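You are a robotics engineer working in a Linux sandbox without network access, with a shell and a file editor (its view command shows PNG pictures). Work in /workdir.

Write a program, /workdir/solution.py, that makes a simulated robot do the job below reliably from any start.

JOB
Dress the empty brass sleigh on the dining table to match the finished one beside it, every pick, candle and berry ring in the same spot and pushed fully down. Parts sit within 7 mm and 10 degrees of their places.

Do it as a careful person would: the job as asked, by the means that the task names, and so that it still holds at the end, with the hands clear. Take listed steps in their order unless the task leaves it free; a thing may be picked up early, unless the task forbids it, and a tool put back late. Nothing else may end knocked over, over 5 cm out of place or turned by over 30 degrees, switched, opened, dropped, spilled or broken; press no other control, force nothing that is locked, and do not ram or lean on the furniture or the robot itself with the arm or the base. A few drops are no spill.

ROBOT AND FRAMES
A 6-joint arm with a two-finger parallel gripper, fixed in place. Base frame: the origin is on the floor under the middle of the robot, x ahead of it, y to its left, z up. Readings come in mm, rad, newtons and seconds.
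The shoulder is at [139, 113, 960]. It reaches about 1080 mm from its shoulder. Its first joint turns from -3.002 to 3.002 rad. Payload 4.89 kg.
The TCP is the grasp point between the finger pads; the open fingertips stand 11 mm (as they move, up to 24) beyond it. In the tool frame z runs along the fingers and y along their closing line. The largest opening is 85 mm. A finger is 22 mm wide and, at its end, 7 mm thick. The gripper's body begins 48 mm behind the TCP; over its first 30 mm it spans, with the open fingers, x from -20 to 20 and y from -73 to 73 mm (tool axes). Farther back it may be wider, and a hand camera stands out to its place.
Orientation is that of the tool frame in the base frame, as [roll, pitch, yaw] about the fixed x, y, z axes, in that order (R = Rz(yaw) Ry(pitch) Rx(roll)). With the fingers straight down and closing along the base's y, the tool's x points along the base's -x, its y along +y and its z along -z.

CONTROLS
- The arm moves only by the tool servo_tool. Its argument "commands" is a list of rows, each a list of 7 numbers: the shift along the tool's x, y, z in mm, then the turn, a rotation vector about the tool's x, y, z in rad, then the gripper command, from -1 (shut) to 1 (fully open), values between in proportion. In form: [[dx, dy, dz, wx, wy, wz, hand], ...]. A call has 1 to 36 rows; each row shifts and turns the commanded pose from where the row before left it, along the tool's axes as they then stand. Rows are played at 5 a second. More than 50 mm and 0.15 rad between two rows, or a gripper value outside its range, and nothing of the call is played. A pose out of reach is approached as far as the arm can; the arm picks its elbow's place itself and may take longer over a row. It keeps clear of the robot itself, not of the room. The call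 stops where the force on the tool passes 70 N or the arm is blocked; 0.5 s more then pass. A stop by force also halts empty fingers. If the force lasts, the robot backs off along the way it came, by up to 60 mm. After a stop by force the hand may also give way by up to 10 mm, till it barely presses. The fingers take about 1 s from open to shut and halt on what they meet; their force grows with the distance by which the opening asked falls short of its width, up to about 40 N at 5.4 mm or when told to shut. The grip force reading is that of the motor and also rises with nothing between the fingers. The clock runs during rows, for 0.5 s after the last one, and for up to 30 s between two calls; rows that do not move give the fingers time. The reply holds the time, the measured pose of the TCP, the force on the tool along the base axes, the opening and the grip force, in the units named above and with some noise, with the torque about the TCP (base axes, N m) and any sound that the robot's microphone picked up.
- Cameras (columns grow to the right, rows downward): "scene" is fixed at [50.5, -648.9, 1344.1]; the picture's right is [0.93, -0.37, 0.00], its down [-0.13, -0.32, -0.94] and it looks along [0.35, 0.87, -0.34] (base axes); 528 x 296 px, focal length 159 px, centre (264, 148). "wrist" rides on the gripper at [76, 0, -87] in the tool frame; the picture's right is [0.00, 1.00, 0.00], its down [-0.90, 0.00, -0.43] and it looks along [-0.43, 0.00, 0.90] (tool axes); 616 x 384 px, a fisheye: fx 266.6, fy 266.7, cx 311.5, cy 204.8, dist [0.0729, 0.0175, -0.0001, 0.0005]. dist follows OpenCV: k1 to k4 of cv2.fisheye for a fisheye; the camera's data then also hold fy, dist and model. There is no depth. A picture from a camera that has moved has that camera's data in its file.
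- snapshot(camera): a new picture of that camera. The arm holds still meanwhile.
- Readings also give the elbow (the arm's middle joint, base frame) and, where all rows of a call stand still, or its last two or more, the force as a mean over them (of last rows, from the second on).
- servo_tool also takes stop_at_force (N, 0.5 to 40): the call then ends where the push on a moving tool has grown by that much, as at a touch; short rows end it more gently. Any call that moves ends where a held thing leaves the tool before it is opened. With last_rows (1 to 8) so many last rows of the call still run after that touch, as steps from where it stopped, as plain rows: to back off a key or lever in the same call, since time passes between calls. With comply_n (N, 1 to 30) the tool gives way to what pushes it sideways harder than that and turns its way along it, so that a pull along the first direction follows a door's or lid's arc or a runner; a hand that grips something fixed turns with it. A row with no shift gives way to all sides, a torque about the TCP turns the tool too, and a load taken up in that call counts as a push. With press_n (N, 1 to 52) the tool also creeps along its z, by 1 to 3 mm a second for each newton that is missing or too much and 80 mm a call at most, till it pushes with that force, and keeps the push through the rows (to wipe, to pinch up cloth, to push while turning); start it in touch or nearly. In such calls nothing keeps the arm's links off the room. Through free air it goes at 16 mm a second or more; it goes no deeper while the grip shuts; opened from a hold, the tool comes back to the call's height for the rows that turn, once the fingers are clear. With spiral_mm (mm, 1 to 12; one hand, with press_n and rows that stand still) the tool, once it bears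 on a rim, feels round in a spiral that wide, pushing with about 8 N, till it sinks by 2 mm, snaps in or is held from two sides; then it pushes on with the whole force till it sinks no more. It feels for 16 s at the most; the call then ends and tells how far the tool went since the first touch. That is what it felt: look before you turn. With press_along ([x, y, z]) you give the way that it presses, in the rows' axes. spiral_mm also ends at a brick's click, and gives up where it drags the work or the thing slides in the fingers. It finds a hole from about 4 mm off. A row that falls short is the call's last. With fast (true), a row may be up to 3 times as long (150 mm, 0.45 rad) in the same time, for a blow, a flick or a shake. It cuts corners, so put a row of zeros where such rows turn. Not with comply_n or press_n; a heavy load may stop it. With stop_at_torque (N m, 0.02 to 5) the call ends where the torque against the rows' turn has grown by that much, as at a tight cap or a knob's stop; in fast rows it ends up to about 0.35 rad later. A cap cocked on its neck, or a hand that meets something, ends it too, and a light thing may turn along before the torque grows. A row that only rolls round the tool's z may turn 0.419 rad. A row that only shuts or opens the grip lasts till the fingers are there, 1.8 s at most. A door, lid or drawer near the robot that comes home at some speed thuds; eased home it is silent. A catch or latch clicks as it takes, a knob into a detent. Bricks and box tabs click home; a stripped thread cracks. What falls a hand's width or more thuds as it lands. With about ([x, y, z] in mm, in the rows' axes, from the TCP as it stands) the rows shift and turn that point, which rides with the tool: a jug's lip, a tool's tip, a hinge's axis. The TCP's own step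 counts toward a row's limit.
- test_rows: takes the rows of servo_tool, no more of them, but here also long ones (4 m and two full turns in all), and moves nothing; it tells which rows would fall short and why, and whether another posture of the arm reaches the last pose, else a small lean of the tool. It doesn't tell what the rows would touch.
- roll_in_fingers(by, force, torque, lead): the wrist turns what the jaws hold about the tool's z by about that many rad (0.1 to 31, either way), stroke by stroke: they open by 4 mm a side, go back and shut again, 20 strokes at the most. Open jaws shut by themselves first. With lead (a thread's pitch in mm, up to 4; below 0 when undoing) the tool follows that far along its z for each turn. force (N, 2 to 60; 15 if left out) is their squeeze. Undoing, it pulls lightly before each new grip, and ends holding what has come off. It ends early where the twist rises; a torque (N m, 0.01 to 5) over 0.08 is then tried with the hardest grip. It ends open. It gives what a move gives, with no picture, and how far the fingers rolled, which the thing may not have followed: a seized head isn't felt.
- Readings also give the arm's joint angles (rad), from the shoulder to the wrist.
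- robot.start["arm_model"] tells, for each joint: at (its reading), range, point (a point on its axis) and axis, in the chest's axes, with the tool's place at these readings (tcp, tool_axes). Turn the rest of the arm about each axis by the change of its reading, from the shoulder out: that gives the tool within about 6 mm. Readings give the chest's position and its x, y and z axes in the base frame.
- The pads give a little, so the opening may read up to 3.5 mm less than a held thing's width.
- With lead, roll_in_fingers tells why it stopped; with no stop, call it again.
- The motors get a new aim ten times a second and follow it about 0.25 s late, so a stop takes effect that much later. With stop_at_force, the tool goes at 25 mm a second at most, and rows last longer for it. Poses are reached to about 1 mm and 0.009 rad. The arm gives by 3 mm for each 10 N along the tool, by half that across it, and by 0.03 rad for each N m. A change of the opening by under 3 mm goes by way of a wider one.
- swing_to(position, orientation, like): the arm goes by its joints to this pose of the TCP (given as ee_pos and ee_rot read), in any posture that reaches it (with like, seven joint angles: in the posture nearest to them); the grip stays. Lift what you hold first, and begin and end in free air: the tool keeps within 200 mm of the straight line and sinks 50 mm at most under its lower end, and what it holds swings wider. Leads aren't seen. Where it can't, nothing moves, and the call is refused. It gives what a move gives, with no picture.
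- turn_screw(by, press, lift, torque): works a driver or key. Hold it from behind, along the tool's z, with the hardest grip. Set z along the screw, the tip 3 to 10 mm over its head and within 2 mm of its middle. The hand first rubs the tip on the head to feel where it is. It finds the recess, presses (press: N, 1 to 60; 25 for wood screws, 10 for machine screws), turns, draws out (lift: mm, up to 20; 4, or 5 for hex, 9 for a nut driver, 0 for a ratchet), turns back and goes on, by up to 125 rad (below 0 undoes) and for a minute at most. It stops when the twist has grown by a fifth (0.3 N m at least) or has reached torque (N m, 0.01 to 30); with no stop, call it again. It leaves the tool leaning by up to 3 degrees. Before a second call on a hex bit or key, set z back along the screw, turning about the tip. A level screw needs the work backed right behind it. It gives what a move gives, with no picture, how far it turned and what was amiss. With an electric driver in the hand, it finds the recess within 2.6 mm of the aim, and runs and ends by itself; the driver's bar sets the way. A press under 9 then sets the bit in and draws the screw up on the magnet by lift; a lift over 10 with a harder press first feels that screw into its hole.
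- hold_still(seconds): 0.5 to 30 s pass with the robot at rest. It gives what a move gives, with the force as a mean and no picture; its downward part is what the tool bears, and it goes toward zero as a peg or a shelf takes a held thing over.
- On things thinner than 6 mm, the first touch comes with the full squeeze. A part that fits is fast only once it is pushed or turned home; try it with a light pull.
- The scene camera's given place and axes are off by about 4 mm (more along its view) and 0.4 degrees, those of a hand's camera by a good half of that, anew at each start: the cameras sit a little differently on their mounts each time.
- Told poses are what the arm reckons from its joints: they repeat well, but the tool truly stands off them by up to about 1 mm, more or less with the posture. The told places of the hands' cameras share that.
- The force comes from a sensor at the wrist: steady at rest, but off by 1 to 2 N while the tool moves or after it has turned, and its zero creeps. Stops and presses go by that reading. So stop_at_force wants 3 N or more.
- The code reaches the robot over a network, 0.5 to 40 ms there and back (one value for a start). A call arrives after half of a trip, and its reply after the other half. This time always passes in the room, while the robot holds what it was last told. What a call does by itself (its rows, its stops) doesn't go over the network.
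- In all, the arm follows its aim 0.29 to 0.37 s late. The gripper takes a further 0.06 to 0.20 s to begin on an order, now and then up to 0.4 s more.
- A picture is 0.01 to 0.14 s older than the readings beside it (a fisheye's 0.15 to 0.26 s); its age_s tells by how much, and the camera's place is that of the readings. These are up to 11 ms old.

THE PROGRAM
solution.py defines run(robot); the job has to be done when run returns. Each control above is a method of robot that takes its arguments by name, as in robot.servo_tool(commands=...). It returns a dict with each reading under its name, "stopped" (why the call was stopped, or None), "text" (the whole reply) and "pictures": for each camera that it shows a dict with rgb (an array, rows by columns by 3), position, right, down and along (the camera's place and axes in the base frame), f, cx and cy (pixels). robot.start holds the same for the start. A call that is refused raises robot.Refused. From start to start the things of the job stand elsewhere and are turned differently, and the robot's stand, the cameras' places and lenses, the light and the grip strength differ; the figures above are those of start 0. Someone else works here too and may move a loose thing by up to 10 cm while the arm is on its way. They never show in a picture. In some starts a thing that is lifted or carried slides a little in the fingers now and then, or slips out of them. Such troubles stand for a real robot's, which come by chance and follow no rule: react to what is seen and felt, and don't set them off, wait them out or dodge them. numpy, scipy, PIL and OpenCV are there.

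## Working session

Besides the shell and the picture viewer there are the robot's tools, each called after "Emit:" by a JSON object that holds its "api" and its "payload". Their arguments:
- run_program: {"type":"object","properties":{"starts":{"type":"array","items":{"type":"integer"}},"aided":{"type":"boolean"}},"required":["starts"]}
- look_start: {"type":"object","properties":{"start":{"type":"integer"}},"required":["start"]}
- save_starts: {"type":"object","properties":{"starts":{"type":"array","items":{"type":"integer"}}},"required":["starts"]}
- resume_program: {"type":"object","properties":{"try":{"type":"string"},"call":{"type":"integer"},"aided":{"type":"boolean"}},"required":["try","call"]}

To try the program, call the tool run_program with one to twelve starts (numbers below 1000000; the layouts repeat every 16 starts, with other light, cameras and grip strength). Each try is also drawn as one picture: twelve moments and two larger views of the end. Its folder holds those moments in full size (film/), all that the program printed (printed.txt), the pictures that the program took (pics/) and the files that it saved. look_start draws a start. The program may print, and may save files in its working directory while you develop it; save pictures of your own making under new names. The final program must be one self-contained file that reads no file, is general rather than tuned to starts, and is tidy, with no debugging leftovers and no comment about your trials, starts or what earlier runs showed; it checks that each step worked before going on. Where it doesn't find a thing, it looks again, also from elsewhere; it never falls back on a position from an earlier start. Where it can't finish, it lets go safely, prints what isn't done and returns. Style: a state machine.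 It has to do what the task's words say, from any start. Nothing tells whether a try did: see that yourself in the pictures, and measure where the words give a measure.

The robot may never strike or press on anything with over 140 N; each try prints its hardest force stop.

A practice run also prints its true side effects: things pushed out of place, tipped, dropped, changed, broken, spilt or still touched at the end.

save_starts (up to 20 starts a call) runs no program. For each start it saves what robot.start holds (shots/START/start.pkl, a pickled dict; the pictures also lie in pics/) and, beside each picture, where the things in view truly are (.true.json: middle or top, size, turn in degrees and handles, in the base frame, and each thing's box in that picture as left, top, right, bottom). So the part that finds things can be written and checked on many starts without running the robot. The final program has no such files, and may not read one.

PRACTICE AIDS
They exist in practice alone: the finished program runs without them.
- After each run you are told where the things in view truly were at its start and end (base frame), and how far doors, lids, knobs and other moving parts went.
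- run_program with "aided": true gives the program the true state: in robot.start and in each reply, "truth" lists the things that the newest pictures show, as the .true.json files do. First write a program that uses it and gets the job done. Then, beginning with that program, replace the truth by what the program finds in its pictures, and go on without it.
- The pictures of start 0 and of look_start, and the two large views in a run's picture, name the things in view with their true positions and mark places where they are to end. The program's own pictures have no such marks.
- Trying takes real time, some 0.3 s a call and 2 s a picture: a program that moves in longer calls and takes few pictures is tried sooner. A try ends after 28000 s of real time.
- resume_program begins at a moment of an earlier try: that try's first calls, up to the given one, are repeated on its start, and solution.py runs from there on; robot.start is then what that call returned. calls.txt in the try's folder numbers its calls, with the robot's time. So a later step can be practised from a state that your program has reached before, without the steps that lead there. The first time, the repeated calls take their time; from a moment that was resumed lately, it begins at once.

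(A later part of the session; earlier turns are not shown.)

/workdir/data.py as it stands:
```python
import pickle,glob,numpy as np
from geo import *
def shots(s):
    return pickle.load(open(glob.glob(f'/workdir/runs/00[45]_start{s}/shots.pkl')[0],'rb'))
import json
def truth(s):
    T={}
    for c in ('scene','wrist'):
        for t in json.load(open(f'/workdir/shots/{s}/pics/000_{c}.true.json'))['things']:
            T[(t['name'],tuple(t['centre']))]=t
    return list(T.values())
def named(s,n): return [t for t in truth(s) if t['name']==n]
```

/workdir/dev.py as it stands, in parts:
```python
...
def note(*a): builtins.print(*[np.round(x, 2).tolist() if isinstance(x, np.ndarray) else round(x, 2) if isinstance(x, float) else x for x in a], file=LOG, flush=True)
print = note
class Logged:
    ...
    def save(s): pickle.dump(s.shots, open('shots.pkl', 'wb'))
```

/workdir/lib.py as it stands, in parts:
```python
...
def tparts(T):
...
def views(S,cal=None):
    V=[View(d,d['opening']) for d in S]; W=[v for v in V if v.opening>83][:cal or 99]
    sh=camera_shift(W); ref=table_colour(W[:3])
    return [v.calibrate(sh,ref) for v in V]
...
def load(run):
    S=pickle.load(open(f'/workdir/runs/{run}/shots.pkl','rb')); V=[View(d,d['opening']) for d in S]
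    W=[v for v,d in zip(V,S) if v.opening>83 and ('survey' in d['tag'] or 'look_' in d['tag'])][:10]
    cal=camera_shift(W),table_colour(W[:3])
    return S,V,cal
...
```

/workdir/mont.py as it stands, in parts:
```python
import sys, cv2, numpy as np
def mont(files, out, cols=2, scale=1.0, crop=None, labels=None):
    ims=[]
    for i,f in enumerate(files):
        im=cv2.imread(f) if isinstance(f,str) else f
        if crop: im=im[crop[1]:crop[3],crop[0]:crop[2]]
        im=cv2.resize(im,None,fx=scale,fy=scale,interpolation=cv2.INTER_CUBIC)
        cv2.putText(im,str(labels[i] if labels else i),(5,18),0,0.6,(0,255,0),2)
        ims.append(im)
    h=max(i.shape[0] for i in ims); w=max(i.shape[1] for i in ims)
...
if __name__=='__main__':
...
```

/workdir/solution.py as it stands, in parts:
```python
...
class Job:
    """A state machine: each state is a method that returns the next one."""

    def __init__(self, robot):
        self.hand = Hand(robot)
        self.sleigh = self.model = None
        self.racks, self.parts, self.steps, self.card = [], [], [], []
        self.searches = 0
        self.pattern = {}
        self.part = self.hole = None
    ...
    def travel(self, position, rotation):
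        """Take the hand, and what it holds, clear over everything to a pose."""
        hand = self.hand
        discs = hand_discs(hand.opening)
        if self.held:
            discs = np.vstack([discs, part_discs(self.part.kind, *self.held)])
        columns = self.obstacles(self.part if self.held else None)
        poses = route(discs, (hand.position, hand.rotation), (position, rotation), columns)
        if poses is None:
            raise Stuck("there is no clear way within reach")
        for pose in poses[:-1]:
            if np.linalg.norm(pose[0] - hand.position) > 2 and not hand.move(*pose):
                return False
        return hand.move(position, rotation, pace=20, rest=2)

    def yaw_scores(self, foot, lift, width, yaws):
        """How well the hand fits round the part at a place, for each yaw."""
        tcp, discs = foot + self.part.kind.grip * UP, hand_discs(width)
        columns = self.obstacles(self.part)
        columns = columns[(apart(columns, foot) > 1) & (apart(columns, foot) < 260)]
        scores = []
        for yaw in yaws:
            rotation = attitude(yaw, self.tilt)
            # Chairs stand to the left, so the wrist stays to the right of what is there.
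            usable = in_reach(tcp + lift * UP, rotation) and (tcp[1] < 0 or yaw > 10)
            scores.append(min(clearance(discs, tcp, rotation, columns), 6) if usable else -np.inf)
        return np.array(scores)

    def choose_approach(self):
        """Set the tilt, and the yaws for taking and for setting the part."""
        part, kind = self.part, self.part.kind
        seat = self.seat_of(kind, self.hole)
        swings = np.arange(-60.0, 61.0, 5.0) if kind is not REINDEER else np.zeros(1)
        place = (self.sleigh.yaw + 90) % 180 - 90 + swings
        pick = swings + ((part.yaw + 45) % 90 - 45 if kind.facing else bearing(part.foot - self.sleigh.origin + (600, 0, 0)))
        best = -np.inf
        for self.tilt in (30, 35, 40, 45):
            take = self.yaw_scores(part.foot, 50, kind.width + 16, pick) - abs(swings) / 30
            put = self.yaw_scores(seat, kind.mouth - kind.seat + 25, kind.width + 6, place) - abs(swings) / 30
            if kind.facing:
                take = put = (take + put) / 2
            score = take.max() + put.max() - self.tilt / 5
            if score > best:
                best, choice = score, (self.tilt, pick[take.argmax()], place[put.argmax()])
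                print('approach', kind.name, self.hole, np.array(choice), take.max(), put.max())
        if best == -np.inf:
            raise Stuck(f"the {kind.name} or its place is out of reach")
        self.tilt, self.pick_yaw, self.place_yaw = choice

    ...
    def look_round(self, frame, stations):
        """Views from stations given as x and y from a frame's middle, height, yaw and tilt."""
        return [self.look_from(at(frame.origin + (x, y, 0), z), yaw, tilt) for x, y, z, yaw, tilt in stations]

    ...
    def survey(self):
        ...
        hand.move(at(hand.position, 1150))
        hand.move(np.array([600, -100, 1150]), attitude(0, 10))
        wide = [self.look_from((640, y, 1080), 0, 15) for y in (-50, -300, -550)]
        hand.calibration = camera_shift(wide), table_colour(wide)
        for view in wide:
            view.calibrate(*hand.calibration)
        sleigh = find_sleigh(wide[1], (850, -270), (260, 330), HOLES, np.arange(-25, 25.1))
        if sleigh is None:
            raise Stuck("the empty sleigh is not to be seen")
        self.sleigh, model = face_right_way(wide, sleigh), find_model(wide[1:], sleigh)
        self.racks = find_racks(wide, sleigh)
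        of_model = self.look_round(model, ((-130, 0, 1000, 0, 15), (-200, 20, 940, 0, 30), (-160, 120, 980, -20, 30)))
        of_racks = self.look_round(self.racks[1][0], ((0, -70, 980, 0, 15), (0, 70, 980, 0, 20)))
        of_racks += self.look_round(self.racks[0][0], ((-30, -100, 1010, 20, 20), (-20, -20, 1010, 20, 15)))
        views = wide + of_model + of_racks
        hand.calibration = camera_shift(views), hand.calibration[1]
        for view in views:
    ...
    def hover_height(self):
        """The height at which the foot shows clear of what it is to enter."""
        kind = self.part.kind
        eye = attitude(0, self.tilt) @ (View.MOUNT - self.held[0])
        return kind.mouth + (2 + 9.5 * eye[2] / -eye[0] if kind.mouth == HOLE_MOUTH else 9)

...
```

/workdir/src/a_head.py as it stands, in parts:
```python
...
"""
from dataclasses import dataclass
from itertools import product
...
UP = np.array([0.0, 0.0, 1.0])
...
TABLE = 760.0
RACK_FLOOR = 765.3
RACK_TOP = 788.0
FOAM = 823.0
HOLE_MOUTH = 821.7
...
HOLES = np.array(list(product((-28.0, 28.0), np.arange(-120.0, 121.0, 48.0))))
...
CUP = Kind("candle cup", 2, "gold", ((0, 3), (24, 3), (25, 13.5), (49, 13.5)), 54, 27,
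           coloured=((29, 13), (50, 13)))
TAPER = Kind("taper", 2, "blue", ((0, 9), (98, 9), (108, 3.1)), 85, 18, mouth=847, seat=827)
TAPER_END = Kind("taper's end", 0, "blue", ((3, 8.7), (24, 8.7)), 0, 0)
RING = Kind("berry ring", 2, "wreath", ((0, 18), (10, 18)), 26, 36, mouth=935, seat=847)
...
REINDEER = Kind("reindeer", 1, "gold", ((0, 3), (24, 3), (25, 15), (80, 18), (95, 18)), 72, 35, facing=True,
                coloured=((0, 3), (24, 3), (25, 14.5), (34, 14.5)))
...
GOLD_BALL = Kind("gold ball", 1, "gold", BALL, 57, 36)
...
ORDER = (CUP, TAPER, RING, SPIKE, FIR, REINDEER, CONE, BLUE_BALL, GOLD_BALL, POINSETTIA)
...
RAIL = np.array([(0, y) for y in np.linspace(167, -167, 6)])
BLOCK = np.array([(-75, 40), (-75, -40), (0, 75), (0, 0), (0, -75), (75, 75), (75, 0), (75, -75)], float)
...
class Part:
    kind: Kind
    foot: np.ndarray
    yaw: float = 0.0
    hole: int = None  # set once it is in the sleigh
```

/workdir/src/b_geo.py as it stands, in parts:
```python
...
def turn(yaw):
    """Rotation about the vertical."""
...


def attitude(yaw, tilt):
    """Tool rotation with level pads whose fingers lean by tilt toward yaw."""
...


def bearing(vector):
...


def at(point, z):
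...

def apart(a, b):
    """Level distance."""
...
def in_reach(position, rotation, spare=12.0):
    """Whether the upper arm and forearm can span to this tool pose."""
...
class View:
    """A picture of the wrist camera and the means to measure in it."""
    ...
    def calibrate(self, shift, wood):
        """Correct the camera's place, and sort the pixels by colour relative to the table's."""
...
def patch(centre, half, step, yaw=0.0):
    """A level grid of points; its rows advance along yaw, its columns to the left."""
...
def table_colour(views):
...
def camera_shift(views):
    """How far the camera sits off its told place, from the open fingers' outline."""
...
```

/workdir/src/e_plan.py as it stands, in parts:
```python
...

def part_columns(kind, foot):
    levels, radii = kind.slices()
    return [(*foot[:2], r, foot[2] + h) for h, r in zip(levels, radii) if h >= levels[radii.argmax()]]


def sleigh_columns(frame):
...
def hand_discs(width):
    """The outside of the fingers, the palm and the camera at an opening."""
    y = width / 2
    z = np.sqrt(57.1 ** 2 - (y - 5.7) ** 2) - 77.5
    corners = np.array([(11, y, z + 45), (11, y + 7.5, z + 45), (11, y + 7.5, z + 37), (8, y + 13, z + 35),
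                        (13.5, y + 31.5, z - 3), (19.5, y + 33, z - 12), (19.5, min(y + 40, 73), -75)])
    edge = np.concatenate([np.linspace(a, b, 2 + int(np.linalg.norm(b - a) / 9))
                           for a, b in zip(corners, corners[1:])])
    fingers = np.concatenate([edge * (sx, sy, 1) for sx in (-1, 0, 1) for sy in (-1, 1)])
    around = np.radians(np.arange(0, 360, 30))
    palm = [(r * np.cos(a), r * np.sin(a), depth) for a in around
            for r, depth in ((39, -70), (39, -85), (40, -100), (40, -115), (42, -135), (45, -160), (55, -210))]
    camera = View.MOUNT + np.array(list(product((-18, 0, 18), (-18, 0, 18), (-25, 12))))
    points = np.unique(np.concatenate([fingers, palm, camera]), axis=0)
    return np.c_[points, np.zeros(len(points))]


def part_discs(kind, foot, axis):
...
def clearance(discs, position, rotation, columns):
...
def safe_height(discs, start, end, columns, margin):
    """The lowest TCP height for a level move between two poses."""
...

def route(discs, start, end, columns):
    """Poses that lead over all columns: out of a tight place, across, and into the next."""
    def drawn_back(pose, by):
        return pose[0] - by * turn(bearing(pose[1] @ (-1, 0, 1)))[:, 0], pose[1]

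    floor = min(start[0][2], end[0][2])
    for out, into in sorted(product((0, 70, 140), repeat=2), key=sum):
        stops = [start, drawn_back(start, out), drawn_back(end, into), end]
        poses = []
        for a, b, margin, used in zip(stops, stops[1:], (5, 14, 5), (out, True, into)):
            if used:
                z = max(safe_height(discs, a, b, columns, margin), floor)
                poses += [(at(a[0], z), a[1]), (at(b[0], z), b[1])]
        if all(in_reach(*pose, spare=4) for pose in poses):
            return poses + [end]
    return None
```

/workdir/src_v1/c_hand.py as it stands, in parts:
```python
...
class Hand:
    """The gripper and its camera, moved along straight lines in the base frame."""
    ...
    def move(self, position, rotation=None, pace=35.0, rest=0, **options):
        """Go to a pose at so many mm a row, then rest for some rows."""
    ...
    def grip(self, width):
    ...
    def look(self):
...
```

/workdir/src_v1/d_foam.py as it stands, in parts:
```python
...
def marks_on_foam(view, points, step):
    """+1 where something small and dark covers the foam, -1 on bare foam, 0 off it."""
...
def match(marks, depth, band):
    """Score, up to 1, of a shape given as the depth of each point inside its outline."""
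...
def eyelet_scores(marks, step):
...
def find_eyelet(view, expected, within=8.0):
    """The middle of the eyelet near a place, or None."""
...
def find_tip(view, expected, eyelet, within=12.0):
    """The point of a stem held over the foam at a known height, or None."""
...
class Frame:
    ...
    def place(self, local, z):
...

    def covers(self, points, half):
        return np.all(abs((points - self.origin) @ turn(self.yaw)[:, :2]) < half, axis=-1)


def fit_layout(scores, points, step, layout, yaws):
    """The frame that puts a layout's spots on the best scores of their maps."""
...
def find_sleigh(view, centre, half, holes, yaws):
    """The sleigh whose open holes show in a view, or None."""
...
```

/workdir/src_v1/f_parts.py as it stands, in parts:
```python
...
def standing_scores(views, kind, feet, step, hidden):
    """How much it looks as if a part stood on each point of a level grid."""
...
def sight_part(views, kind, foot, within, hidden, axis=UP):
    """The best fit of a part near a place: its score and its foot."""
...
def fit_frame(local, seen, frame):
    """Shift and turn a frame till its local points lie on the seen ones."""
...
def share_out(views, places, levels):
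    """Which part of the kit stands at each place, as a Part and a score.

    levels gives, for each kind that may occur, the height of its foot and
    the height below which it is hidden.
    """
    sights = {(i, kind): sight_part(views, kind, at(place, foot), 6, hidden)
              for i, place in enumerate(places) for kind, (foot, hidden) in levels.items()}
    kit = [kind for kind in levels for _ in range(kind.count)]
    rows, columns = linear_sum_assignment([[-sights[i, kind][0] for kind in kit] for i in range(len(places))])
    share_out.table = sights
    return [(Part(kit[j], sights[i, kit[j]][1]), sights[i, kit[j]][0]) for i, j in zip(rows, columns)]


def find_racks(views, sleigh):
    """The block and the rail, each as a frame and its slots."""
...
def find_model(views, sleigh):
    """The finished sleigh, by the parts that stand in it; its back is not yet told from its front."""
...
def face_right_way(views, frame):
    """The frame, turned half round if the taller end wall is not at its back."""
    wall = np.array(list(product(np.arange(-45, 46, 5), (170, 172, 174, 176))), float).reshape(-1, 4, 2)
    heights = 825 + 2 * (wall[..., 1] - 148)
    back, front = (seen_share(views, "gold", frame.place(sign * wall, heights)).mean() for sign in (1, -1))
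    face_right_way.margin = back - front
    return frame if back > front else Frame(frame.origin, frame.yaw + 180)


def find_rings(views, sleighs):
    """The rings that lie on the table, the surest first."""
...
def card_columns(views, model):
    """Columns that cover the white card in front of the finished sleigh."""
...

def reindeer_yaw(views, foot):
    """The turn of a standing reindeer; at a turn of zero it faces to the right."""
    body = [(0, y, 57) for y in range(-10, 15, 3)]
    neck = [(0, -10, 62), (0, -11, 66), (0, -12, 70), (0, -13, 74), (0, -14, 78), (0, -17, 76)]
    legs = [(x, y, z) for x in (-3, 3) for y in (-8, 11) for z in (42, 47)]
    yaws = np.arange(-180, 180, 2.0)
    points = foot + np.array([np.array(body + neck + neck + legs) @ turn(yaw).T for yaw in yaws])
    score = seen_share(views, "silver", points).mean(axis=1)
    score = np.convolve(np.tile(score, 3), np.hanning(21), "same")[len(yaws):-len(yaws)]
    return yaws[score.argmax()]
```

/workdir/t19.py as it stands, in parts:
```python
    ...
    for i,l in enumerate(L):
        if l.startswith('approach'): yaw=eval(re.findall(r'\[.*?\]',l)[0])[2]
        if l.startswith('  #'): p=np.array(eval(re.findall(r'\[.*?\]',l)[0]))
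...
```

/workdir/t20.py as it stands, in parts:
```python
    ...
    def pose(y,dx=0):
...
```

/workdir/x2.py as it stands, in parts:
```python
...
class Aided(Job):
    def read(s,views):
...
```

```bash
cd /workdir && cat >> t20.py <<'E'
print([(p.kind.name,p.foot) for p in P if p.kind in (REINDEER,RING,GOLD_BALL)])
for tilt in (10,20,30,40,50):
    print(tilt,np.array([clearance(D,*pose(y),C) for y in yaws]).round().astype(int))
print()
for tilt in (10,20,30,40,50):
    R=lambda y:attitude(y,tilt)
    print(tilt,np.array([min(clearance(D,pose(y)[0]+d*np.array([-1,-.5,0]),R(y),C) for d in range(0,120,20)) for y in yaws]).round().astype(int))
E
python3 t20.py | tail -12
```

```text
[('gold ball', array([ 716. , -360. ,  765.3])), ('reindeer', array([ 719.9, -427. ,  765.3])), ('berry ring', array([ 848., -462.,  760.]))]
10 [ 0  1  1  0 -1 -1 -3  0  2  4  1  1  1 -4 -2  0 -8 -6 -7]
20 [  0  -2  -4  -2  -2  -4  -3  -3   1   4   2  -3  -3  -3  -4  -4 -14 -16 -17]
30 [ -9  -9  -9  -9  -7  -5  -5  -8  -8  -1   1  -4  -4  -3  -4  -5 -13 -12 -14]
40 [-31 -31 -31 -20 -11  -4  -4  -9 -11  -1   2  -4  -4  -4  -3  -4 -17 -30 -31]
50 [-46 -42 -39 -27 -14 -13  -9 -11 -12  -2   2  -2  -5  -4  -7 -11 -19 -34 -40]

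10 [ -6  -7  -8  -7  -9 -10 -10 -10  -5  -3  -4  -3  -4  -4  -4  -3  -8 -14 -14]
20 [ -6 -10 -12 -11 -10 -12 -13 -11 -10  -3  -5  -4  -4  -5  -5  -5 -14 -16 -17]
30 [ -9 -13 -15 -15 -11 -13 -14 -12  -8  -2  -5  -4  -4  -4  -5  -5 -13 -12 -14]
40 [-31 -31 -31 -20 -11 -13 -14 -14 -11  -1  -2  -4  -4  -4  -4  -4 -17 -30 -31]
50 [-47 -42 -39 -27 -15 -14 -16 -14 -12  -7   1  -4  -5  -4  -7 -11 -19 -34 -40]
```

View /workdir/v/a.png

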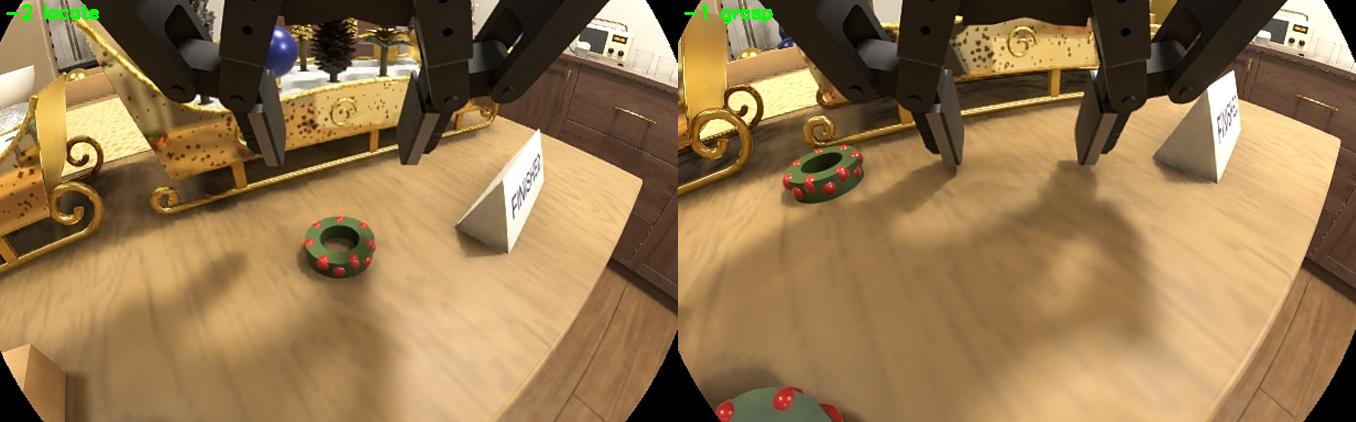

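```bash
cd /workdir && python3 - <<'E'
p='src/e_plan.py'; s=open(p).read()
a=s.index("    palm = [(r *"); b=s.index("    camera = View.MOUNT")
s=s[:a]+'''    palm = [(rx * np.cos(a), ry * np.sin(a), depth) for a in around for rx, ry, depth in
            ((21, 42, -65), (26, 42, -85), (34, 41, -100), (39, 39, -112), (40, 40, -135), (45, 45, -160), (55, 55, -210))]
'''+s[b:]
open(p,'w').write(s)
E
cat > t20.py <<'E'
from lib import *
V=views(shots(11)); f=find_sleigh(V[1],[850,-270],(260,330),HOLES,np.arange(-25,25.1,1)); m=find_model(V[1:3],f); P=tparts(truth(11))
C=np.array(sleigh_columns(f)+sleigh_columns(m)+[(*m.place(h,0)[:2],20,951 if i in(6,11) else 938 if i>5 else 865) for i,h in enumerate(HOLES)]+sum([part_columns(p.kind,p.foot) for p in P if p.kind is not RING],[])+part_columns(TAPER,f.place(HOLES[7],827)))
foot=np.array([848,-462,760.]); yaws=np.arange(-120,121,15); print(yaws)
for tilt in (0,5,10,15,20,30):
    print(tilt,np.array([clearance(hand_discs(50),foot+25*UP,attitude(y,tilt),C) for y in yaws]).round().astype(int),''.join('#' if in_reach(foot+170*UP,attitude(y,tilt),4) else '+' if in_reach(foot+70*UP,attitude(y,tilt),4) else '-' for y in yaws))
E
python3 t20.py
cat > t21.py <<'E'
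from lib import *
import sys,re,collections
R=collections.defaultdict(list)
for run in sys.argv[1:]:
    S,V,cal=load(run); L=open(f'runs/{run}/log.txt').read().split('\n'); K={k.name:k for k in ORDER}
    for l in L:
        if l.startswith('sight'): kind=K[re.match(r'sight (\D+) ',l)[1]]; foot=np.array(eval(re.findall(r'\[.*?\]',l)[1]))
        if l.startswith('insert'): pass
        if l.startswith('align'): t=np.array(eval(re.findall(r'\[.*?\]',l)[0]))
        if l.startswith('  pic') and l.split()[2] in('grasp','release'):
            v=V[int(l.split()[1])].calibrate(*cal); tag=l.split()[2]
            f,h=(foot,TABLE if kind is RING else RACK_TOP) if tag=='grasp' else (at(t,kind.seat),857 if kind is TAPER else FOAM)
            if kind is TAPER and tag=='release': h=847
            sc,g=sight_part([v],kind,f,10,h); R[tag,kind.name].append([sc,*((g-f)@turn(bearing(f-v.origin)))[:2]])
for k in sorted(R): r=np.array(R[k]); print(k,len(r),'min',r.min(0),'mean',r.mean(0),'max',r.max(0))
E
python3 t21.py 011_start{0,1,2,3,4,5,6}
```

```text
[-120 -105  -90  -75  -60  -45  -30  -15    0   15   30   45   60   75   90  105  120]
0 [-2  7  9  6  1 -2 -4 -4 -5 -4 -4 -1 -2 -3 -2 -3 -3] +++++++++++++++++
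5 [-2  6 10  4  0 -4 -4 -5 -5 -4 -3 -3 -1 -8 -8 -4 -7] ++++#####++++----
10 [ -2   1   9   3  -2  -3  -5  -5  -4  -4  -5  -4  -4 -13 -14 -11 -16] ++#########++----
15 [ -4  -2   4   1   0  -4  -4  -7  -4  -4  -5  -4  -4 -16 -17 -12 -16] +##########+-----
20 [ -5  -4  -1  -3  -3  -4  -6  -9  -4  -5  -6  -3  -4 -15 -16 -12 -17] +###########-----
30 [ -8 -17 -17 -17 -17  -6 -10 -13  -4  -4  -8  -8  -3 -17 -17 -17 -17] -###########-----
('grasp', 'berry ring') 13 min [ 0.   -2.11 -0.56] mean [0.7  0.78 0.53] max [0.81 1.8  7.62]
('grasp', 'berry spike') 12 min [ 0.52 -7.38 -0.09] mean [ 0.63 -2.3   0.11] max [0.72 1.8  0.66]
('grasp', 'blue ball') 6 min [ 0.9   2.97 -0.37] mean [0.91 3.7  0.12] max [0.92 4.61 0.42]
('grasp', 'candle cup') 14 min [ 0.44 -5.46 -0.4 ] mean [ 0.65 -2.34  0.2 ] max [0.84 1.28 0.65]
('grasp', 'cone') 6 min [ 0.68 -0.   -0.5 ] mean [0.71 0.93 0.13] max [0.75 2.57 0.81]
('grasp', 'fir') 12 min [ 0.57 -2.5  -0.19] mean [ 0.63 -0.37  0.35] max [0.68 2.08 0.69]
('grasp', 'gold ball') 6 min [ 0.43 -5.1  -0.39] mean [ 0.53  0.28 -0.07] max [0.64 3.14 0.35]
('grasp', 'poinsettia') 12 min [ 0.31 -1.09 -1.01] mean [0.48 0.2  0.2 ] max [0.59 1.12 1.41]
('grasp', 'reindeer') 6 min [ 0.69  1.   -0.28] mean [0.75 1.68 0.04] max [0.78 2.   0.35]
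('grasp', 'taper') 14 min [ 0.65 -4.73 -0.42] mean [ 0.79 -0.2   0.09] max [0.88 2.06 0.51]
('release', 'berry ring') 12 min [ 0.48 -2.47 -1.5 ] mean [ 0.51 -0.34 -0.43] max [0.54 1.   0.5 ]
('release', 'berry spike') 12 min [ 0.55 -4.81 -2.58] mean [ 0.59 -2.3  -0.56] max [ 0.65 -0.57  1.8 ]
('release', 'blue ball') 6 min [ 0.93  1.51 -1.8 ] mean [ 0.93  2.13 -0.26] max [0.94 2.83 0.48]
('release', 'candle cup') 14 min [ 0.67  0.   -0.39] mean [0.79 0.91 0.15] max [0.84 1.56 0.5 ]
('release', 'cone') 6 min [ 0.65 -1.98 -0.98] mean [ 0.71 -1.5   0.02] max [ 0.76 -1.    0.61]
('release', 'fir') 12 min [ 0.59 -0.54 -3.53] mean [ 0.65  0.5  -2.43] max [ 0.78  1.73 -1.  ]
('release', 'gold ball') 6 min [ 0.58  0.77 -1.92] mean [ 0.61  1.54 -1.12] max [ 0.63  2.62 -0.54]
('release', 'poinsettia') 11 min [ 0.37 -1.57 -1.34] mean [0.51 0.33 0.54] max [0.63 2.76 1.82]
('release', 'reindeer') 6 min [ 0.74  1.5  -0.5 ] mean [ 0.76  2.01 -0.24] max [0.77 2.5  0.01]
('release', 'taper') 14 min [ 0.82 -0.88 -1.  ] mean [ 0.85 -0.14 -0.34] max [0.88 1.   0.5 ]
```

```bash
cd /workdir && python3 - <<'E'
p='src/e_plan.py'; s=open(p).read()
s=s.replace("return pose[0] - by * turn(bearing(pose[1] @ (-1, 0, 1)))[:, 0], pose[1]","return pose[0] - by * turn(bearing(pose[0]))[:, 0], pose[1]")
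s=s.replace("def route(discs, start, end, columns):","def route(discs, start, end, columns, cruise=TABLE):")
s=s.replace("""        for a, b, margin, used in zip(stops, stops[1:], (5, 14, 5), (out, True, into)):
            if used:
                z = max(safe_height(discs, a, b, columns, margin), floor)
""","""        for a, b, margin, lowest, used in zip(stops, stops[1:], (5, 14, 5), (floor, cruise, floor), (out, True, into)):
            if used:
                z = max(safe_height(discs, a, b, columns, margin), floor, lowest)
""")
open(p,'w').write(s)

p='src/a_head.py'; s=open(p).read()
s=s.replace("""    hole: int = None  # set once it is in the sleigh
""","""    rack: int = None  # set while it stands in a rack
    hole: int = None  # set once it is in the sleigh

    @property
    def hidden(self):
        \"\"\"The height below which it does not show.\"\"\"
        if self.hole is not None:
            return TAPER.mouth if self.kind is TAPER else FOAM
        return TABLE if self.rack is None else RACK_TOP
""")
open(p,'w').write(s)

p='src/f_parts.py'; s=open(p).read()
s=s.replace("    share_out.table = sights\n","").replace("    face_right_way.margin = back - front\n","")
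a=s.index("def reindeer_yaw")
s=s[:a]+'''def find_again(views, frame, parts, holes=()):
    """A sleigh or rack that may have been moved, by the parts in it and its open holes."""
    step = 2.0
    feet = patch(at(frame.origin, 0), (220, 300), step)
    maps = {(p.kind, p.foot[2], p.hidden): None for p in parts}
    maps = {key: standing_scores(views, key[0], feet + key[1] * UP, step, key[2]) for key in maps}
    scores = [maps[p.kind, p.foot[2], p.hidden] for p in parts]
    if len(holes):
        fine = patch(at(frame.origin, FOAM), (220, 300), 1.0)
        eyelets = np.mean([eyelet_scores(marks_on_foam(view, fine, 1.0), 1.0) for view in views], axis=0)
        scores += [cv2.dilate(eyelets, np.ones((3, 3)))[::2, ::2]] * len(holes)
    layout = np.array([frame.local(p.foot) for p in parts] + list(holes))
    stays = np.mean([score[apart(feet, frame.place(spot, 0)) < 6].max() for score, spot in zip(scores, layout)])
    quality, moved = fit_layout(scores, feet, step, layout, frame.yaw + np.arange(-30, 30.1, 1.0))
    return moved if quality > stays + 0.1 else frame


'''
open(p,'w').write(s)

p='src/d_foam.py'; s=open(p).read()
s=s.replace('''    def covers(self, points, half):
        return np.all(abs((points - self.origin) @ turn(self.yaw)[:, :2]) < half, axis=-1)
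''','''    def local(self, points):
        return (points - self.origin) @ turn(self.yaw)[:, :2]

    def covers(self, points, half):
        return np.all(abs(self.local(points)) < half, axis=-1)
''')
open(p,'w').write(s)
E
cat > src/j_job.py <<'E'
# ---------------------------------------------------------------- the job

# Where the foot is set down, try by try, along the line of sight and across it.
FEELERS = np.array([(x, y, 0) for x, y in (
    (0, 0), (-1.2, 0), (1.2, 0), (0, 1.2), (0, -1.2), (-2.4, 0), (2.4, 0), (-1.2, 1.2), (-1.2, -1.2),
    (1.2, 1.2), (1.2, -1.2), (0, 0), (-3.6, 0), (3.6, 0))])
ATTEMPTS = 5


class Stuck(Exception):
    """The present step cannot be done."""


class Job:
    """A state machine: each state is a method that returns the next one."""

    def __init__(self, robot):
        self.hand = Hand(robot)
        self.sleigh = self.model = None
        self.racks, self.card, self.parts = [], [], []
        self.plan = []  # pairs of kind and hole, in the order of work
        self.attempts = Counter()
        self.part = self.hole = None
        self.held = None  # the held part's foot and axis in the tool frame
        self.pick_yaw = self.place_yaw = self.tilt = None
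        self.picked_at = self.target = None
        self.tries = 0
        self.lean = np.array([-0.7, 0.0, 0.0])  # how far off the seen hole the foot goes in best

    def run(self):
        state = self.survey
        while state:
            try:
                state = state()
            except Stuck as reason:
                print(f"Trouble: {reason}.")
                state = self.give_up if state not in (self.give_up, self.survey, self.finish) else None

    # What is where.

    def undone(self):
        return [(kind, hole) for kind, hole in self.plan
                if not any(p.kind is kind and p.hole == hole for p in self.parts)]

    def open_holes(self):
        return [i for i in range(len(HOLES)) if all(p.hole != i for p in self.parts)]

    def shift_sleigh(self, frame):
        self.sleigh = frame
        for part in self.parts:
            if part.hole is not None:
                part.foot = frame.place(HOLES[part.hole], part.kind.seat)

    def track_sleigh(self, view):
        """Follow small shifts of the sleigh by the open holes near the hand; gives those that show."""
        near = [i for i in self.open_holes() if apart(HOLES[i], HOLES[self.hole]) < 110]
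        seen = {i: find_eyelet(view, self.sleigh.place(HOLES[i], FOAM)) for i in near}
        seen = {i: point for i, point in seen.items() if point is not None}
        if seen:
            self.shift_sleigh(fit_frame(HOLES[list(seen)], np.array(list(seen.values())), self.sleigh))
        print('track', len(near), len(seen), self.sleigh.origin, self.sleigh.yaw)
        return seen if 2 * len(seen) >= len(near) else None

    def obstacles(self, without=None):
        columns = sleigh_columns(self.sleigh) + sleigh_columns(self.model) + self.card
        for kind, hole in self.plan:
            columns += part_columns(kind, self.model.place(HOLES[hole], kind.seat), spare=4)
        for frame, slots in self.racks:
            columns += [(*frame.place(slot, 0)[:2], 36, RACK_TOP) for slot in slots]
        for part in self.parts:
            if part is not without:
                columns += part_columns(part.kind, part.foot)
        return np.array(columns)

    def foot(self):
        return self.hand.position + self.hand.rotation @ self.held[0]

    def holding(self):
        return abs(self.hand.opening - self.part.kind.width) < 9

    # Getting about.

    def travel(self, position, rotation, cruise=TABLE):
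        """Take the hand, and what it holds, clear over everything to a pose; True if it gets there."""
        hand = self.hand
        discs = hand_discs(hand.opening)
        if self.held:
            discs = np.vstack([discs, part_discs(self.part.kind, *self.held)])
        columns = self.obstacles(self.part if self.held else None)
        poses = route(discs, (hand.position, hand.rotation), (position, rotation), columns, cruise)
        if poses is None:
            raise Stuck("there is no clear way within reach")
        for pose in poses[:-1]:
            if np.linalg.norm(pose[0] - hand.position) > 2 and not hand.move(*pose):
                return False
        if hand.position[2] > position[2] + 5:
            return hand.move(position, rotation, pace=5, rest=2, stop_at_force=6)
        return hand.move(position, rotation, rest=2)

    def look_from(self, place, yaw, tilt):
        self.hand.move(np.array(place, float), attitude(yaw, tilt), rest=2)
        return self.hand.look()

    def look_round(self, frame, stations):
        """Views from stations given as x and y from a frame's middle, height, yaw and tilt."""
        return [self.look_from(at(frame.origin + (x, y, 0), z), yaw, tilt) for x, y, z, yaw, tilt in stations]

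    def rise(self):
        """Take the empty hand up and back from the work, and open it."""
        self.travel(np.array([640, np.clip(self.hand.position[1], -550, -50), 1080]), attitude(0, 15), cruise=1000)
        self.hand.grip(85)

    def room(self, foot, lift, width, yaws, tilt):
        """How well the hand fits round the part at a place, for each yaw."""
        tcp, discs = foot + self.part.kind.grip * UP, hand_discs(width)
        columns = self.obstacles(self.part)
        columns = columns[(apart(columns, foot) > 1) & (apart(columns, foot) < 260)]
        rooms = []
        for yaw in yaws:
            rotation = attitude(yaw, tilt)
            # Chairs stand to the left, so the wrist stays to the right of what is there.
            usable = in_reach(tcp + lift * UP, rotation) and (tcp[1] < 0 or yaw > 10)
            rooms.append(min(clearance(discs, tcp, rotation, columns), 6) if usable else -np.inf)
        return np.array(rooms)

    def choose_approach(self):
        """Set the tilt, and the yaws for taking and for setting the part; gives the room for taking it."""
        part, kind = self.part, self.part.kind
        seat = self.sleigh.place(HOLES[self.hole], kind.seat)
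        swings = np.arange(-70.0, 71.0, 5.0) if kind is not REINDEER else np.zeros(1)
        place = swings + (self.sleigh.yaw + 90) % 180 - 90
        pick = swings + ((part.yaw + 45) % 90 - 45 if kind.facing else bearing(part.foot - seat + (600, 0, 0)))
        best, choice = -np.inf, None
        for tilt in (30, 35, 40, 45):
            room = self.room(part.foot, 50, kind.width + 16, pick, tilt)
            take = room - abs(swings) / 30
            put = self.room(seat, kind.mouth - kind.seat + 25, kind.width + 6, place, tilt) - abs(swings) / 30
            if kind.facing:
                take = put = (take + put) / 2
            score = take.max() + put.max() - tilt / 5
            if score > best:
                best, choice = score, (tilt, pick[take.argmax()], place[put.argmax()], room[take.argmax()])
                print('approach', kind.name, self.hole, np.array(choice), take.max(), put.max())
        if choice is None:
            raise Stuck(f"the {kind.name} or its place is out of reach")
        self.tilt, self.pick_yaw, self.place_yaw, room = choice
        return room

    def take(self, check=False):
        """Go down round the part from above it and close on it; True if it is held."""
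        hand, part = self.hand, self.part
        tcp = part.foot + part.kind.grip * UP
        hand.move(at(tcp, hand.position[2]))
        there = hand.move(tcp, pace=5, rest=1, stop_at_force=6)
        if there and check:
            score, foot = sight_part([hand.look()], part.kind, part.foot, 8, part.hidden)
            there = score > 0.2 and abs((foot - part.foot) @ hand.rotation[:, 1]) < 6
        if there:
            hand.grip(0)
            if self.holding():
                self.picked_at = hand.position, hand.rotation
                self.held = hand.rotation.T @ (at(hand.position, part.foot[2]) - hand.position), hand.rotation.T @ UP
                return True
        self.let_go(16)
        return False

    def let_go(self, spare):
        """Open by so much more than the part is wide, and rise clear of it."""
        hand = self.hand
        hand.grip(self.part.kind.width + spare)
        self.held = None
        hand.move(hand.position + 30 * UP, pace=8, rest=1)

    def hover_height(self):
        """The height at which the foot shows clear of what it is to enter."""
        kind = self.part.kind
        eye = attitude(0, self.tilt) @ (View.MOUNT - self.held[0])
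        return kind.mouth + (2 + 9.5 * eye[2] / -eye[0] if kind.mouth == HOLE_MOUTH else 9)

    def lacking_turn(self):
        return (self.sleigh.yaw - self.part.yaw + 180) % 360 - 180 if self.part.kind.facing else 0

    # The states.

    def survey(self):
        """Find both sleighs, the racks and the rings, and read the pattern off the finished sleigh."""
        hand = self.hand
        hand.grip(85)
        hand.move(at(hand.position, 1150))
        hand.move(np.array([600, -100, 1150]), attitude(0, 10))
        wide = [self.look_from((640, y, 1080), 0, 15) for y in (-50, -300, -550)]
        hand.calibration = camera_shift(wide), table_colour(wide)
        for view in wide:
            view.calibrate(*hand.calibration)
        sleigh = find_sleigh(wide[1], (850, -270), (260, 330), HOLES, np.arange(-25, 25.1))
        if sleigh is None:
            raise Stuck("the empty sleigh is not to be seen")
        self.sleigh, model = face_right_way(wide, sleigh), find_model(wide[1:], sleigh)
        self.racks = find_racks(wide, sleigh)
        of_model = self.look_round(model, ((-130, 0, 1000, 0, 15), (-200, 20, 940, 0, 30), (-160, 120, 980, -20, 30)))
        of_racks = self.look_round(self.racks[1][0], ((0, -70, 980, 0, 15), (0, 70, 980, 0, 20)))
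        of_racks += self.look_round(self.racks[0][0], ((-30, -100, 1010, 20, 20), (-20, -20, 1010, 20, 15)))
        views = wide + of_model + of_racks
        hand.calibration = camera_shift(views), hand.calibration[1]
        for view in views:
            view.calibrate(*hand.calibration)
        self.model = face_right_way(wide[1:] + of_model, model)
        self.card = card_columns(wide[1:] + of_model, self.model)
        levels = {k: (k.seat, 857 if k is TAPER else FOAM) for k in ORDER if k not in (CUP, RING)}
        pattern = share_out(wide[2:] + of_model, self.model.place(HOLES, 0), levels)
        for hole, (part, _) in enumerate(pattern):
            self.plan += [(kind, hole) for kind in ((CUP, TAPER, RING) if part.kind is TAPER else (part.kind,))]
        far_side = np.sign(turn(self.sleigh.yaw)[0, 0])
        self.plan.sort(key=lambda step: (-far_side * HOLES[step[1], 0], ORDER.index(step[0])))
        stock = share_out(wide[:2] + of_racks, np.concatenate([f.place(s, 0) for f, s in self.racks]),
                          {k: (RACK_FLOOR, RACK_TOP) for k in ORDER if k is not RING})
        for rack, found in enumerate((stock[:len(BLOCK)], stock[len(BLOCK):])):
            frame, slots = self.racks[rack]
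            frame = fit_frame(slots, np.array([p.foot for p, _ in found]), frame)
            self.racks[rack] = frame, slots
            self.parts += [Part(p.kind, p.foot, frame.yaw, rack) for p, _ in found]
            print('rack', frame.origin, frame.yaw, [(p.kind.name, round(s, 2)) for p, s in found])
        print('pattern', [(p.kind.name, round(s, 2)) for p, s in pattern])
        rings = find_rings(wide[1:] + of_model + of_racks[:1], [self.sleigh, self.model])
        print('rings', rings, find_rings.scores)
        self.parts += [Part(RING, foot) for foot in rings[:RING.count]]
        return self.choose

    def choose(self):
        """Take up the first step that is not done, not given up and has its support in place."""
        undone = self.undone()
        for kind, hole in undone:
            support = {TAPER: CUP, RING: TAPER}.get(kind)
            if self.attempts[kind, hole] < ATTEMPTS and (support, hole) not in undone:
                self.attempts[kind, hole] += 1
                free = [p for p in self.parts if p.kind is kind and p.hole is None]
                if not free:
                    return self.search
                self.part, self.hole = min(free, key=lambda p: p.foot[0] + p.foot[1]), hole
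                return self.locate
        return self.finish

    def search(self):
        """Look over the table again for whatever has been moved."""
        self.rise()
        x = self.sleigh.origin[0] - 190 + np.random.uniform(-20, 20)
        views = [self.look_from((x, self.sleigh.origin[1] + y, 1050), 0, 15) for y in (200, 50, -100, -230, -360)]
        placed = [p for p in self.parts if p.hole is not None and p.kind is not RING]
        self.shift_sleigh(find_again(views[:4], self.sleigh, placed, HOLES[self.open_holes()]))
        for rack, (frame, slots) in enumerate(self.racks):
            parts = [p for p in self.parts if p.rack == rack]
            if parts:
                moved = find_again(views[:4], frame, parts)
                print('rack again', frame, moved)
                self.racks[rack] = moved, slots
                for part in parts:
                    part.foot = moved.place(frame.local(part.foot), part.foot[2])
                    part.yaw += moved.yaw - frame.yaw
        self.parts = [p for p in self.parts if p.kind is not RING or p.hole is not None]
        rings = find_rings(views[1:], [self.sleigh, self.model])
        print('rings', rings, find_rings.scores, self.sleigh)
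        self.parts += [Part(RING, foot) for foot in rings[:sum(kind is RING for kind, _ in self.undone())]]
        return self.choose

    def locate(self):
        """Hover over the part and see exactly where it is."""
        hand, part = self.hand, self.part
        for _ in range(3):
            if self.choose_approach() < 2 and part.kind is RING:
                return self.fetch
            if not self.travel(part.foot + (part.kind.grip + 45) * UP, attitude(self.pick_yaw, self.tilt)):
                break
            hand.grip(part.kind.width + 16)
            score, foot = sight_part([hand.look()], part.kind, part.foot, 12, part.hidden)
            print('sight', part.kind.name, score, part.foot, foot)
            if score < 0.2:
                break
            moved, part.foot = apart(foot, part.foot), foot
            if moved < 8:
                return self.twist if abs(self.lacking_turn()) > 60 else self.grasp
        return self.search

    def fetch(self):
        """Lift a ring out of a tight spot with a steeper hand and lay it down in the open."""
        hand, ring = self.hand, self.part
        yaws = np.arange(-110.0, 111.0, 5.0)
        rooms = {tilt: self.room(ring.foot, 130, RING.width + 14, yaws, tilt) - abs(yaws) / 60
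                 for tilt in (30, 20, 15, 10, 5)}
        tilt = max(rooms, key=lambda t: rooms[t].max())
        yaw = yaws[rooms[tilt].argmax()]
        rail_end = self.racks[1][0].place(RAIL[-1], TABLE)
        spots = patch(rail_end + (20, -160, 0), (30, 90), 10).reshape(-1, 3)
        columns = self.obstacles(ring)
        spot = max(spots, key=lambda s: np.min(apart(columns, s) - columns[:, 2]))
        turned = yaws[np.argmax(self.room(spot, 50, RING.width + 14, yaws, tilt) - abs(yaws) / 60)]
        print('fetch', ring.foot, tilt, yaw, rooms[tilt].max(), spot, turned)
        self.travel(at(hand.position, hand.position[2]), hand.rotation)
        hand.grip(RING.width + 14)
        if not (self.travel(ring.foot + (RING.grip + 20) * UP, attitude(yaw, tilt)) and self.take()):
            return self.search
        self.travel(spot + (RING.grip + 15) * UP, attitude(turned, tilt))
        if not self.holding():
            return self.dropped
        hand.move(hand.position - 17 * UP, pace=4, stop_at_force=4)
        ring.foot = at(self.foot(), TABLE)
        self.let_go(14)
        return self.choose

    def twist(self):
        """Give the part a quarter turn in its slot, toward facing as the sleigh does."""
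        hand, part = self.hand, self.part
        stroke = np.sign(self.lacking_turn()) * 90
        first = (part.yaw + 45 + stroke / 2) % 90 - 45 - stroke / 2
        if not (self.travel(part.foot + (part.kind.grip + 45) * UP, attitude(first, 0)) and self.take()):
            return self.search
        hand.move(hand.position, attitude(first + stroke, 0), rest=1)
        part.yaw += stroke
        self.let_go(16)
        return self.locate

    def grasp(self):
        hand = self.hand
        if not self.take(check=True):
            return self.search
        if not hand.move(hand.position + 32 * UP, pace=8) or not self.holding():
            return self.dropped
        return self.carry

    def carry(self):
        rotation = attitude(self.place_yaw, self.tilt)
        above = self.sleigh.place(HOLES[self.hole], self.hover_height() + 14)
        self.travel(above - rotation @ self.held[0], rotation)
        if not self.holding():
            return self.dropped
        self.tries = 0
        return self.put_back if self.track_sleigh(self.hand.look()) is None else self.align

    def align(self):
        """Hover just over the hole, and see where the foot truly is."""
        hand, kind = self.hand, self.part.kind
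        target = self.sleigh.place(HOLES[self.hole], self.hover_height())
        for _ in range(4):
            if not hand.move(hand.position + target - self.foot(), pace=5, rest=2, stop_at_force=5):
                self.feel_foot()
                hand.move(hand.position + (target[2] - self.foot()[2]) * UP, pace=5, rest=2)
            view = hand.look()
            if not self.holding():
                return self.dropped
            holes = self.track_sleigh(view) or {}
            target = at(holes.get(self.hole, self.sleigh.place(HOLES[self.hole], 0)), target[2])
            seen = foot = view.tcp + view.rotation @ self.held[0]
            if kind is TAPER:
                seen = sight_part([view], TAPER_END, foot, 10, TABLE)[1]
            elif kind is not RING:
                seen = find_tip(view, foot, target)
            print('align', kind.name, 'target', target, 'exp', foot, 'seen', seen)
            if seen is not None:
                self.held = view.rotation.T @ (seen - view.tcp), self.held[1]
                if apart(seen, target) < 2.5:
                    break
        self.target = target + turn(self.place_yaw) @ (self.lean + FEELERS[self.tries])
        return self.insert

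    def feel_foot(self):
        """The foot bears on the rim of its hole, which tells how far it is from the fingers."""
        lift = self.part.kind.mouth - self.foot()[2]
        if lift < 1:
            self.held = self.held[0] + self.hand.rotation.T @ UP * lift, self.held[1]

    def insert(self):
        hand, kind = self.hand, self.part.kind
        if hand.move(hand.position + at(self.target, kind.mouth + 1.5) - self.foot(), pace=4, stop_at_force=5):
            hand.move(hand.position + (kind.seat - 4 - self.foot()[2]) * UP, pace=4, rest=2, stop_at_force=5)
        if not self.holding():
            return self.dropped
        print('insert', kind.name, 'short', self.foot()[2] - kind.seat, 'off', self.foot()[:2] - self.target[:2], self.lean)
        if self.foot()[2] < kind.mouth - (6 if kind is not RING else 20):
            if kind.mouth == HOLE_MOUTH:
                self.lean = np.clip(self.lean + FEELERS[self.tries] / 2, -2, 1)
            return self.release
        self.tries += 1
        if self.tries == len(FEELERS):
            return self.put_back
        self.feel_foot()
        hand.move(hand.position + (self.hover_height() - self.foot()[2]) * UP, pace=8)
        return self.align

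    def release(self):
        """Push the part fully down, let go, and see that it stands there."""
        hand, part = self.hand, self.part
        short = self.foot()[2] - part.kind.seat
        if short > 2:
            hand.move(hand.position - (short + 4) * UP, pace=3, rest=1, stop_at_force=10)
        hand.move(hand.position - 3 * UP, rest=3)
        print('pressed', part.kind.name, self.foot()[2] - part.kind.seat, hand.force)
        self.let_go(6)
        part.rack, part.hole = None, self.hole
        self.shift_sleigh(self.sleigh)
        score, foot = sight_part([hand.look()], part.kind, part.foot, 10, part.hidden)
        print('stands', score, apart(foot, part.foot))
        return self.choose

    def put_back(self):
        """Return the held part to where it was taken."""
        hand = self.hand
        position, rotation = self.picked_at
        self.travel(position + 32 * UP, rotation)
        hand.move(position, pace=4, stop_at_force=5)
        self.let_go(16)
        return self.search

    def dropped(self):
        raise Stuck("dropped")

    def give_up(self):
        return self.put_back if self.held else self.choose

    def finish(self):
        self.rise()
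        self.hand.look()
        print("undone", [(k.name, h) for k, h in self.undone()])
        return None
E
python3 - <<'E'
p='/workdir/src/e_plan.py'; s=open(p).read()
s=s.replace("def part_columns(kind, foot):","def part_columns(kind, foot, spare=0):").replace("[(*foot[:2], r, foot[2] + h) for h, r in zip(levels, radii) if","[(*foot[:2], r + spare, foot[2] + h) for h, r in zip(levels, radii) if")
open(p,'w').write(s)
p='/workdir/src/a_head.py'; s=open(p).read()
s=s.replace("from dataclasses","from collections import Counter\nfrom dataclasses")
open(p,'w').write(s)
p='/workdir/src/j_job.py'; s=open(p).read()
s=s.replace("        self.travel(at(hand.position, hand.position[2]), hand.rotation)\n        hand.grip(RING.width + 14)\n        if not (self.travel(ring.foot + (RING.grip + 20) * UP, attitude(yaw, tilt)) and self.take()):",
"        self.rise()\n        hand.grip(RING.width + 14)\n        if not (self.travel(ring.foot + (RING.grip + 20) * UP, attitude(yaw, tilt)) and self.take()):")
open(p,'w').write(s)
E
cat > x3.py <<'E'
class Abort(Exception): pass
class Dev(Job):
    def dropped(s):
        note('DROPPED',s.part.kind.name); h=s.hand; h.look(); s.held=None; s.rise()
        for y in (-50,-300,-550): s.look_from((660,y,1060),0,15); note(h.robot.truth)
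        raise Abort('dropped')
    def search(s):
        note('SEARCH'); s.events.append('search:'+s.part.kind.name); return Job.search(s)
    def fetch(s):
        s.events.append('fetch'); return Job.fetch(s)
    def give_up(s):
        s.events.append('give_up'); return Job.give_up(s)
def run(robot):
    r=Logged(robot); j=Dev(r); j.events=[]
    try: j.run(); builtins.print('done',[(k.name,h) for k,h in j.undone()],j.events)
    except Exception as e:
        import traceback; note(traceback.format_exc()); builtins.print('FAILED',repr(e),j.part and j.part.kind.name,len(j.undone()),j.events)
    r.save()
E
./mk.sh dev.py x3.py
```

```text
(no output)
```

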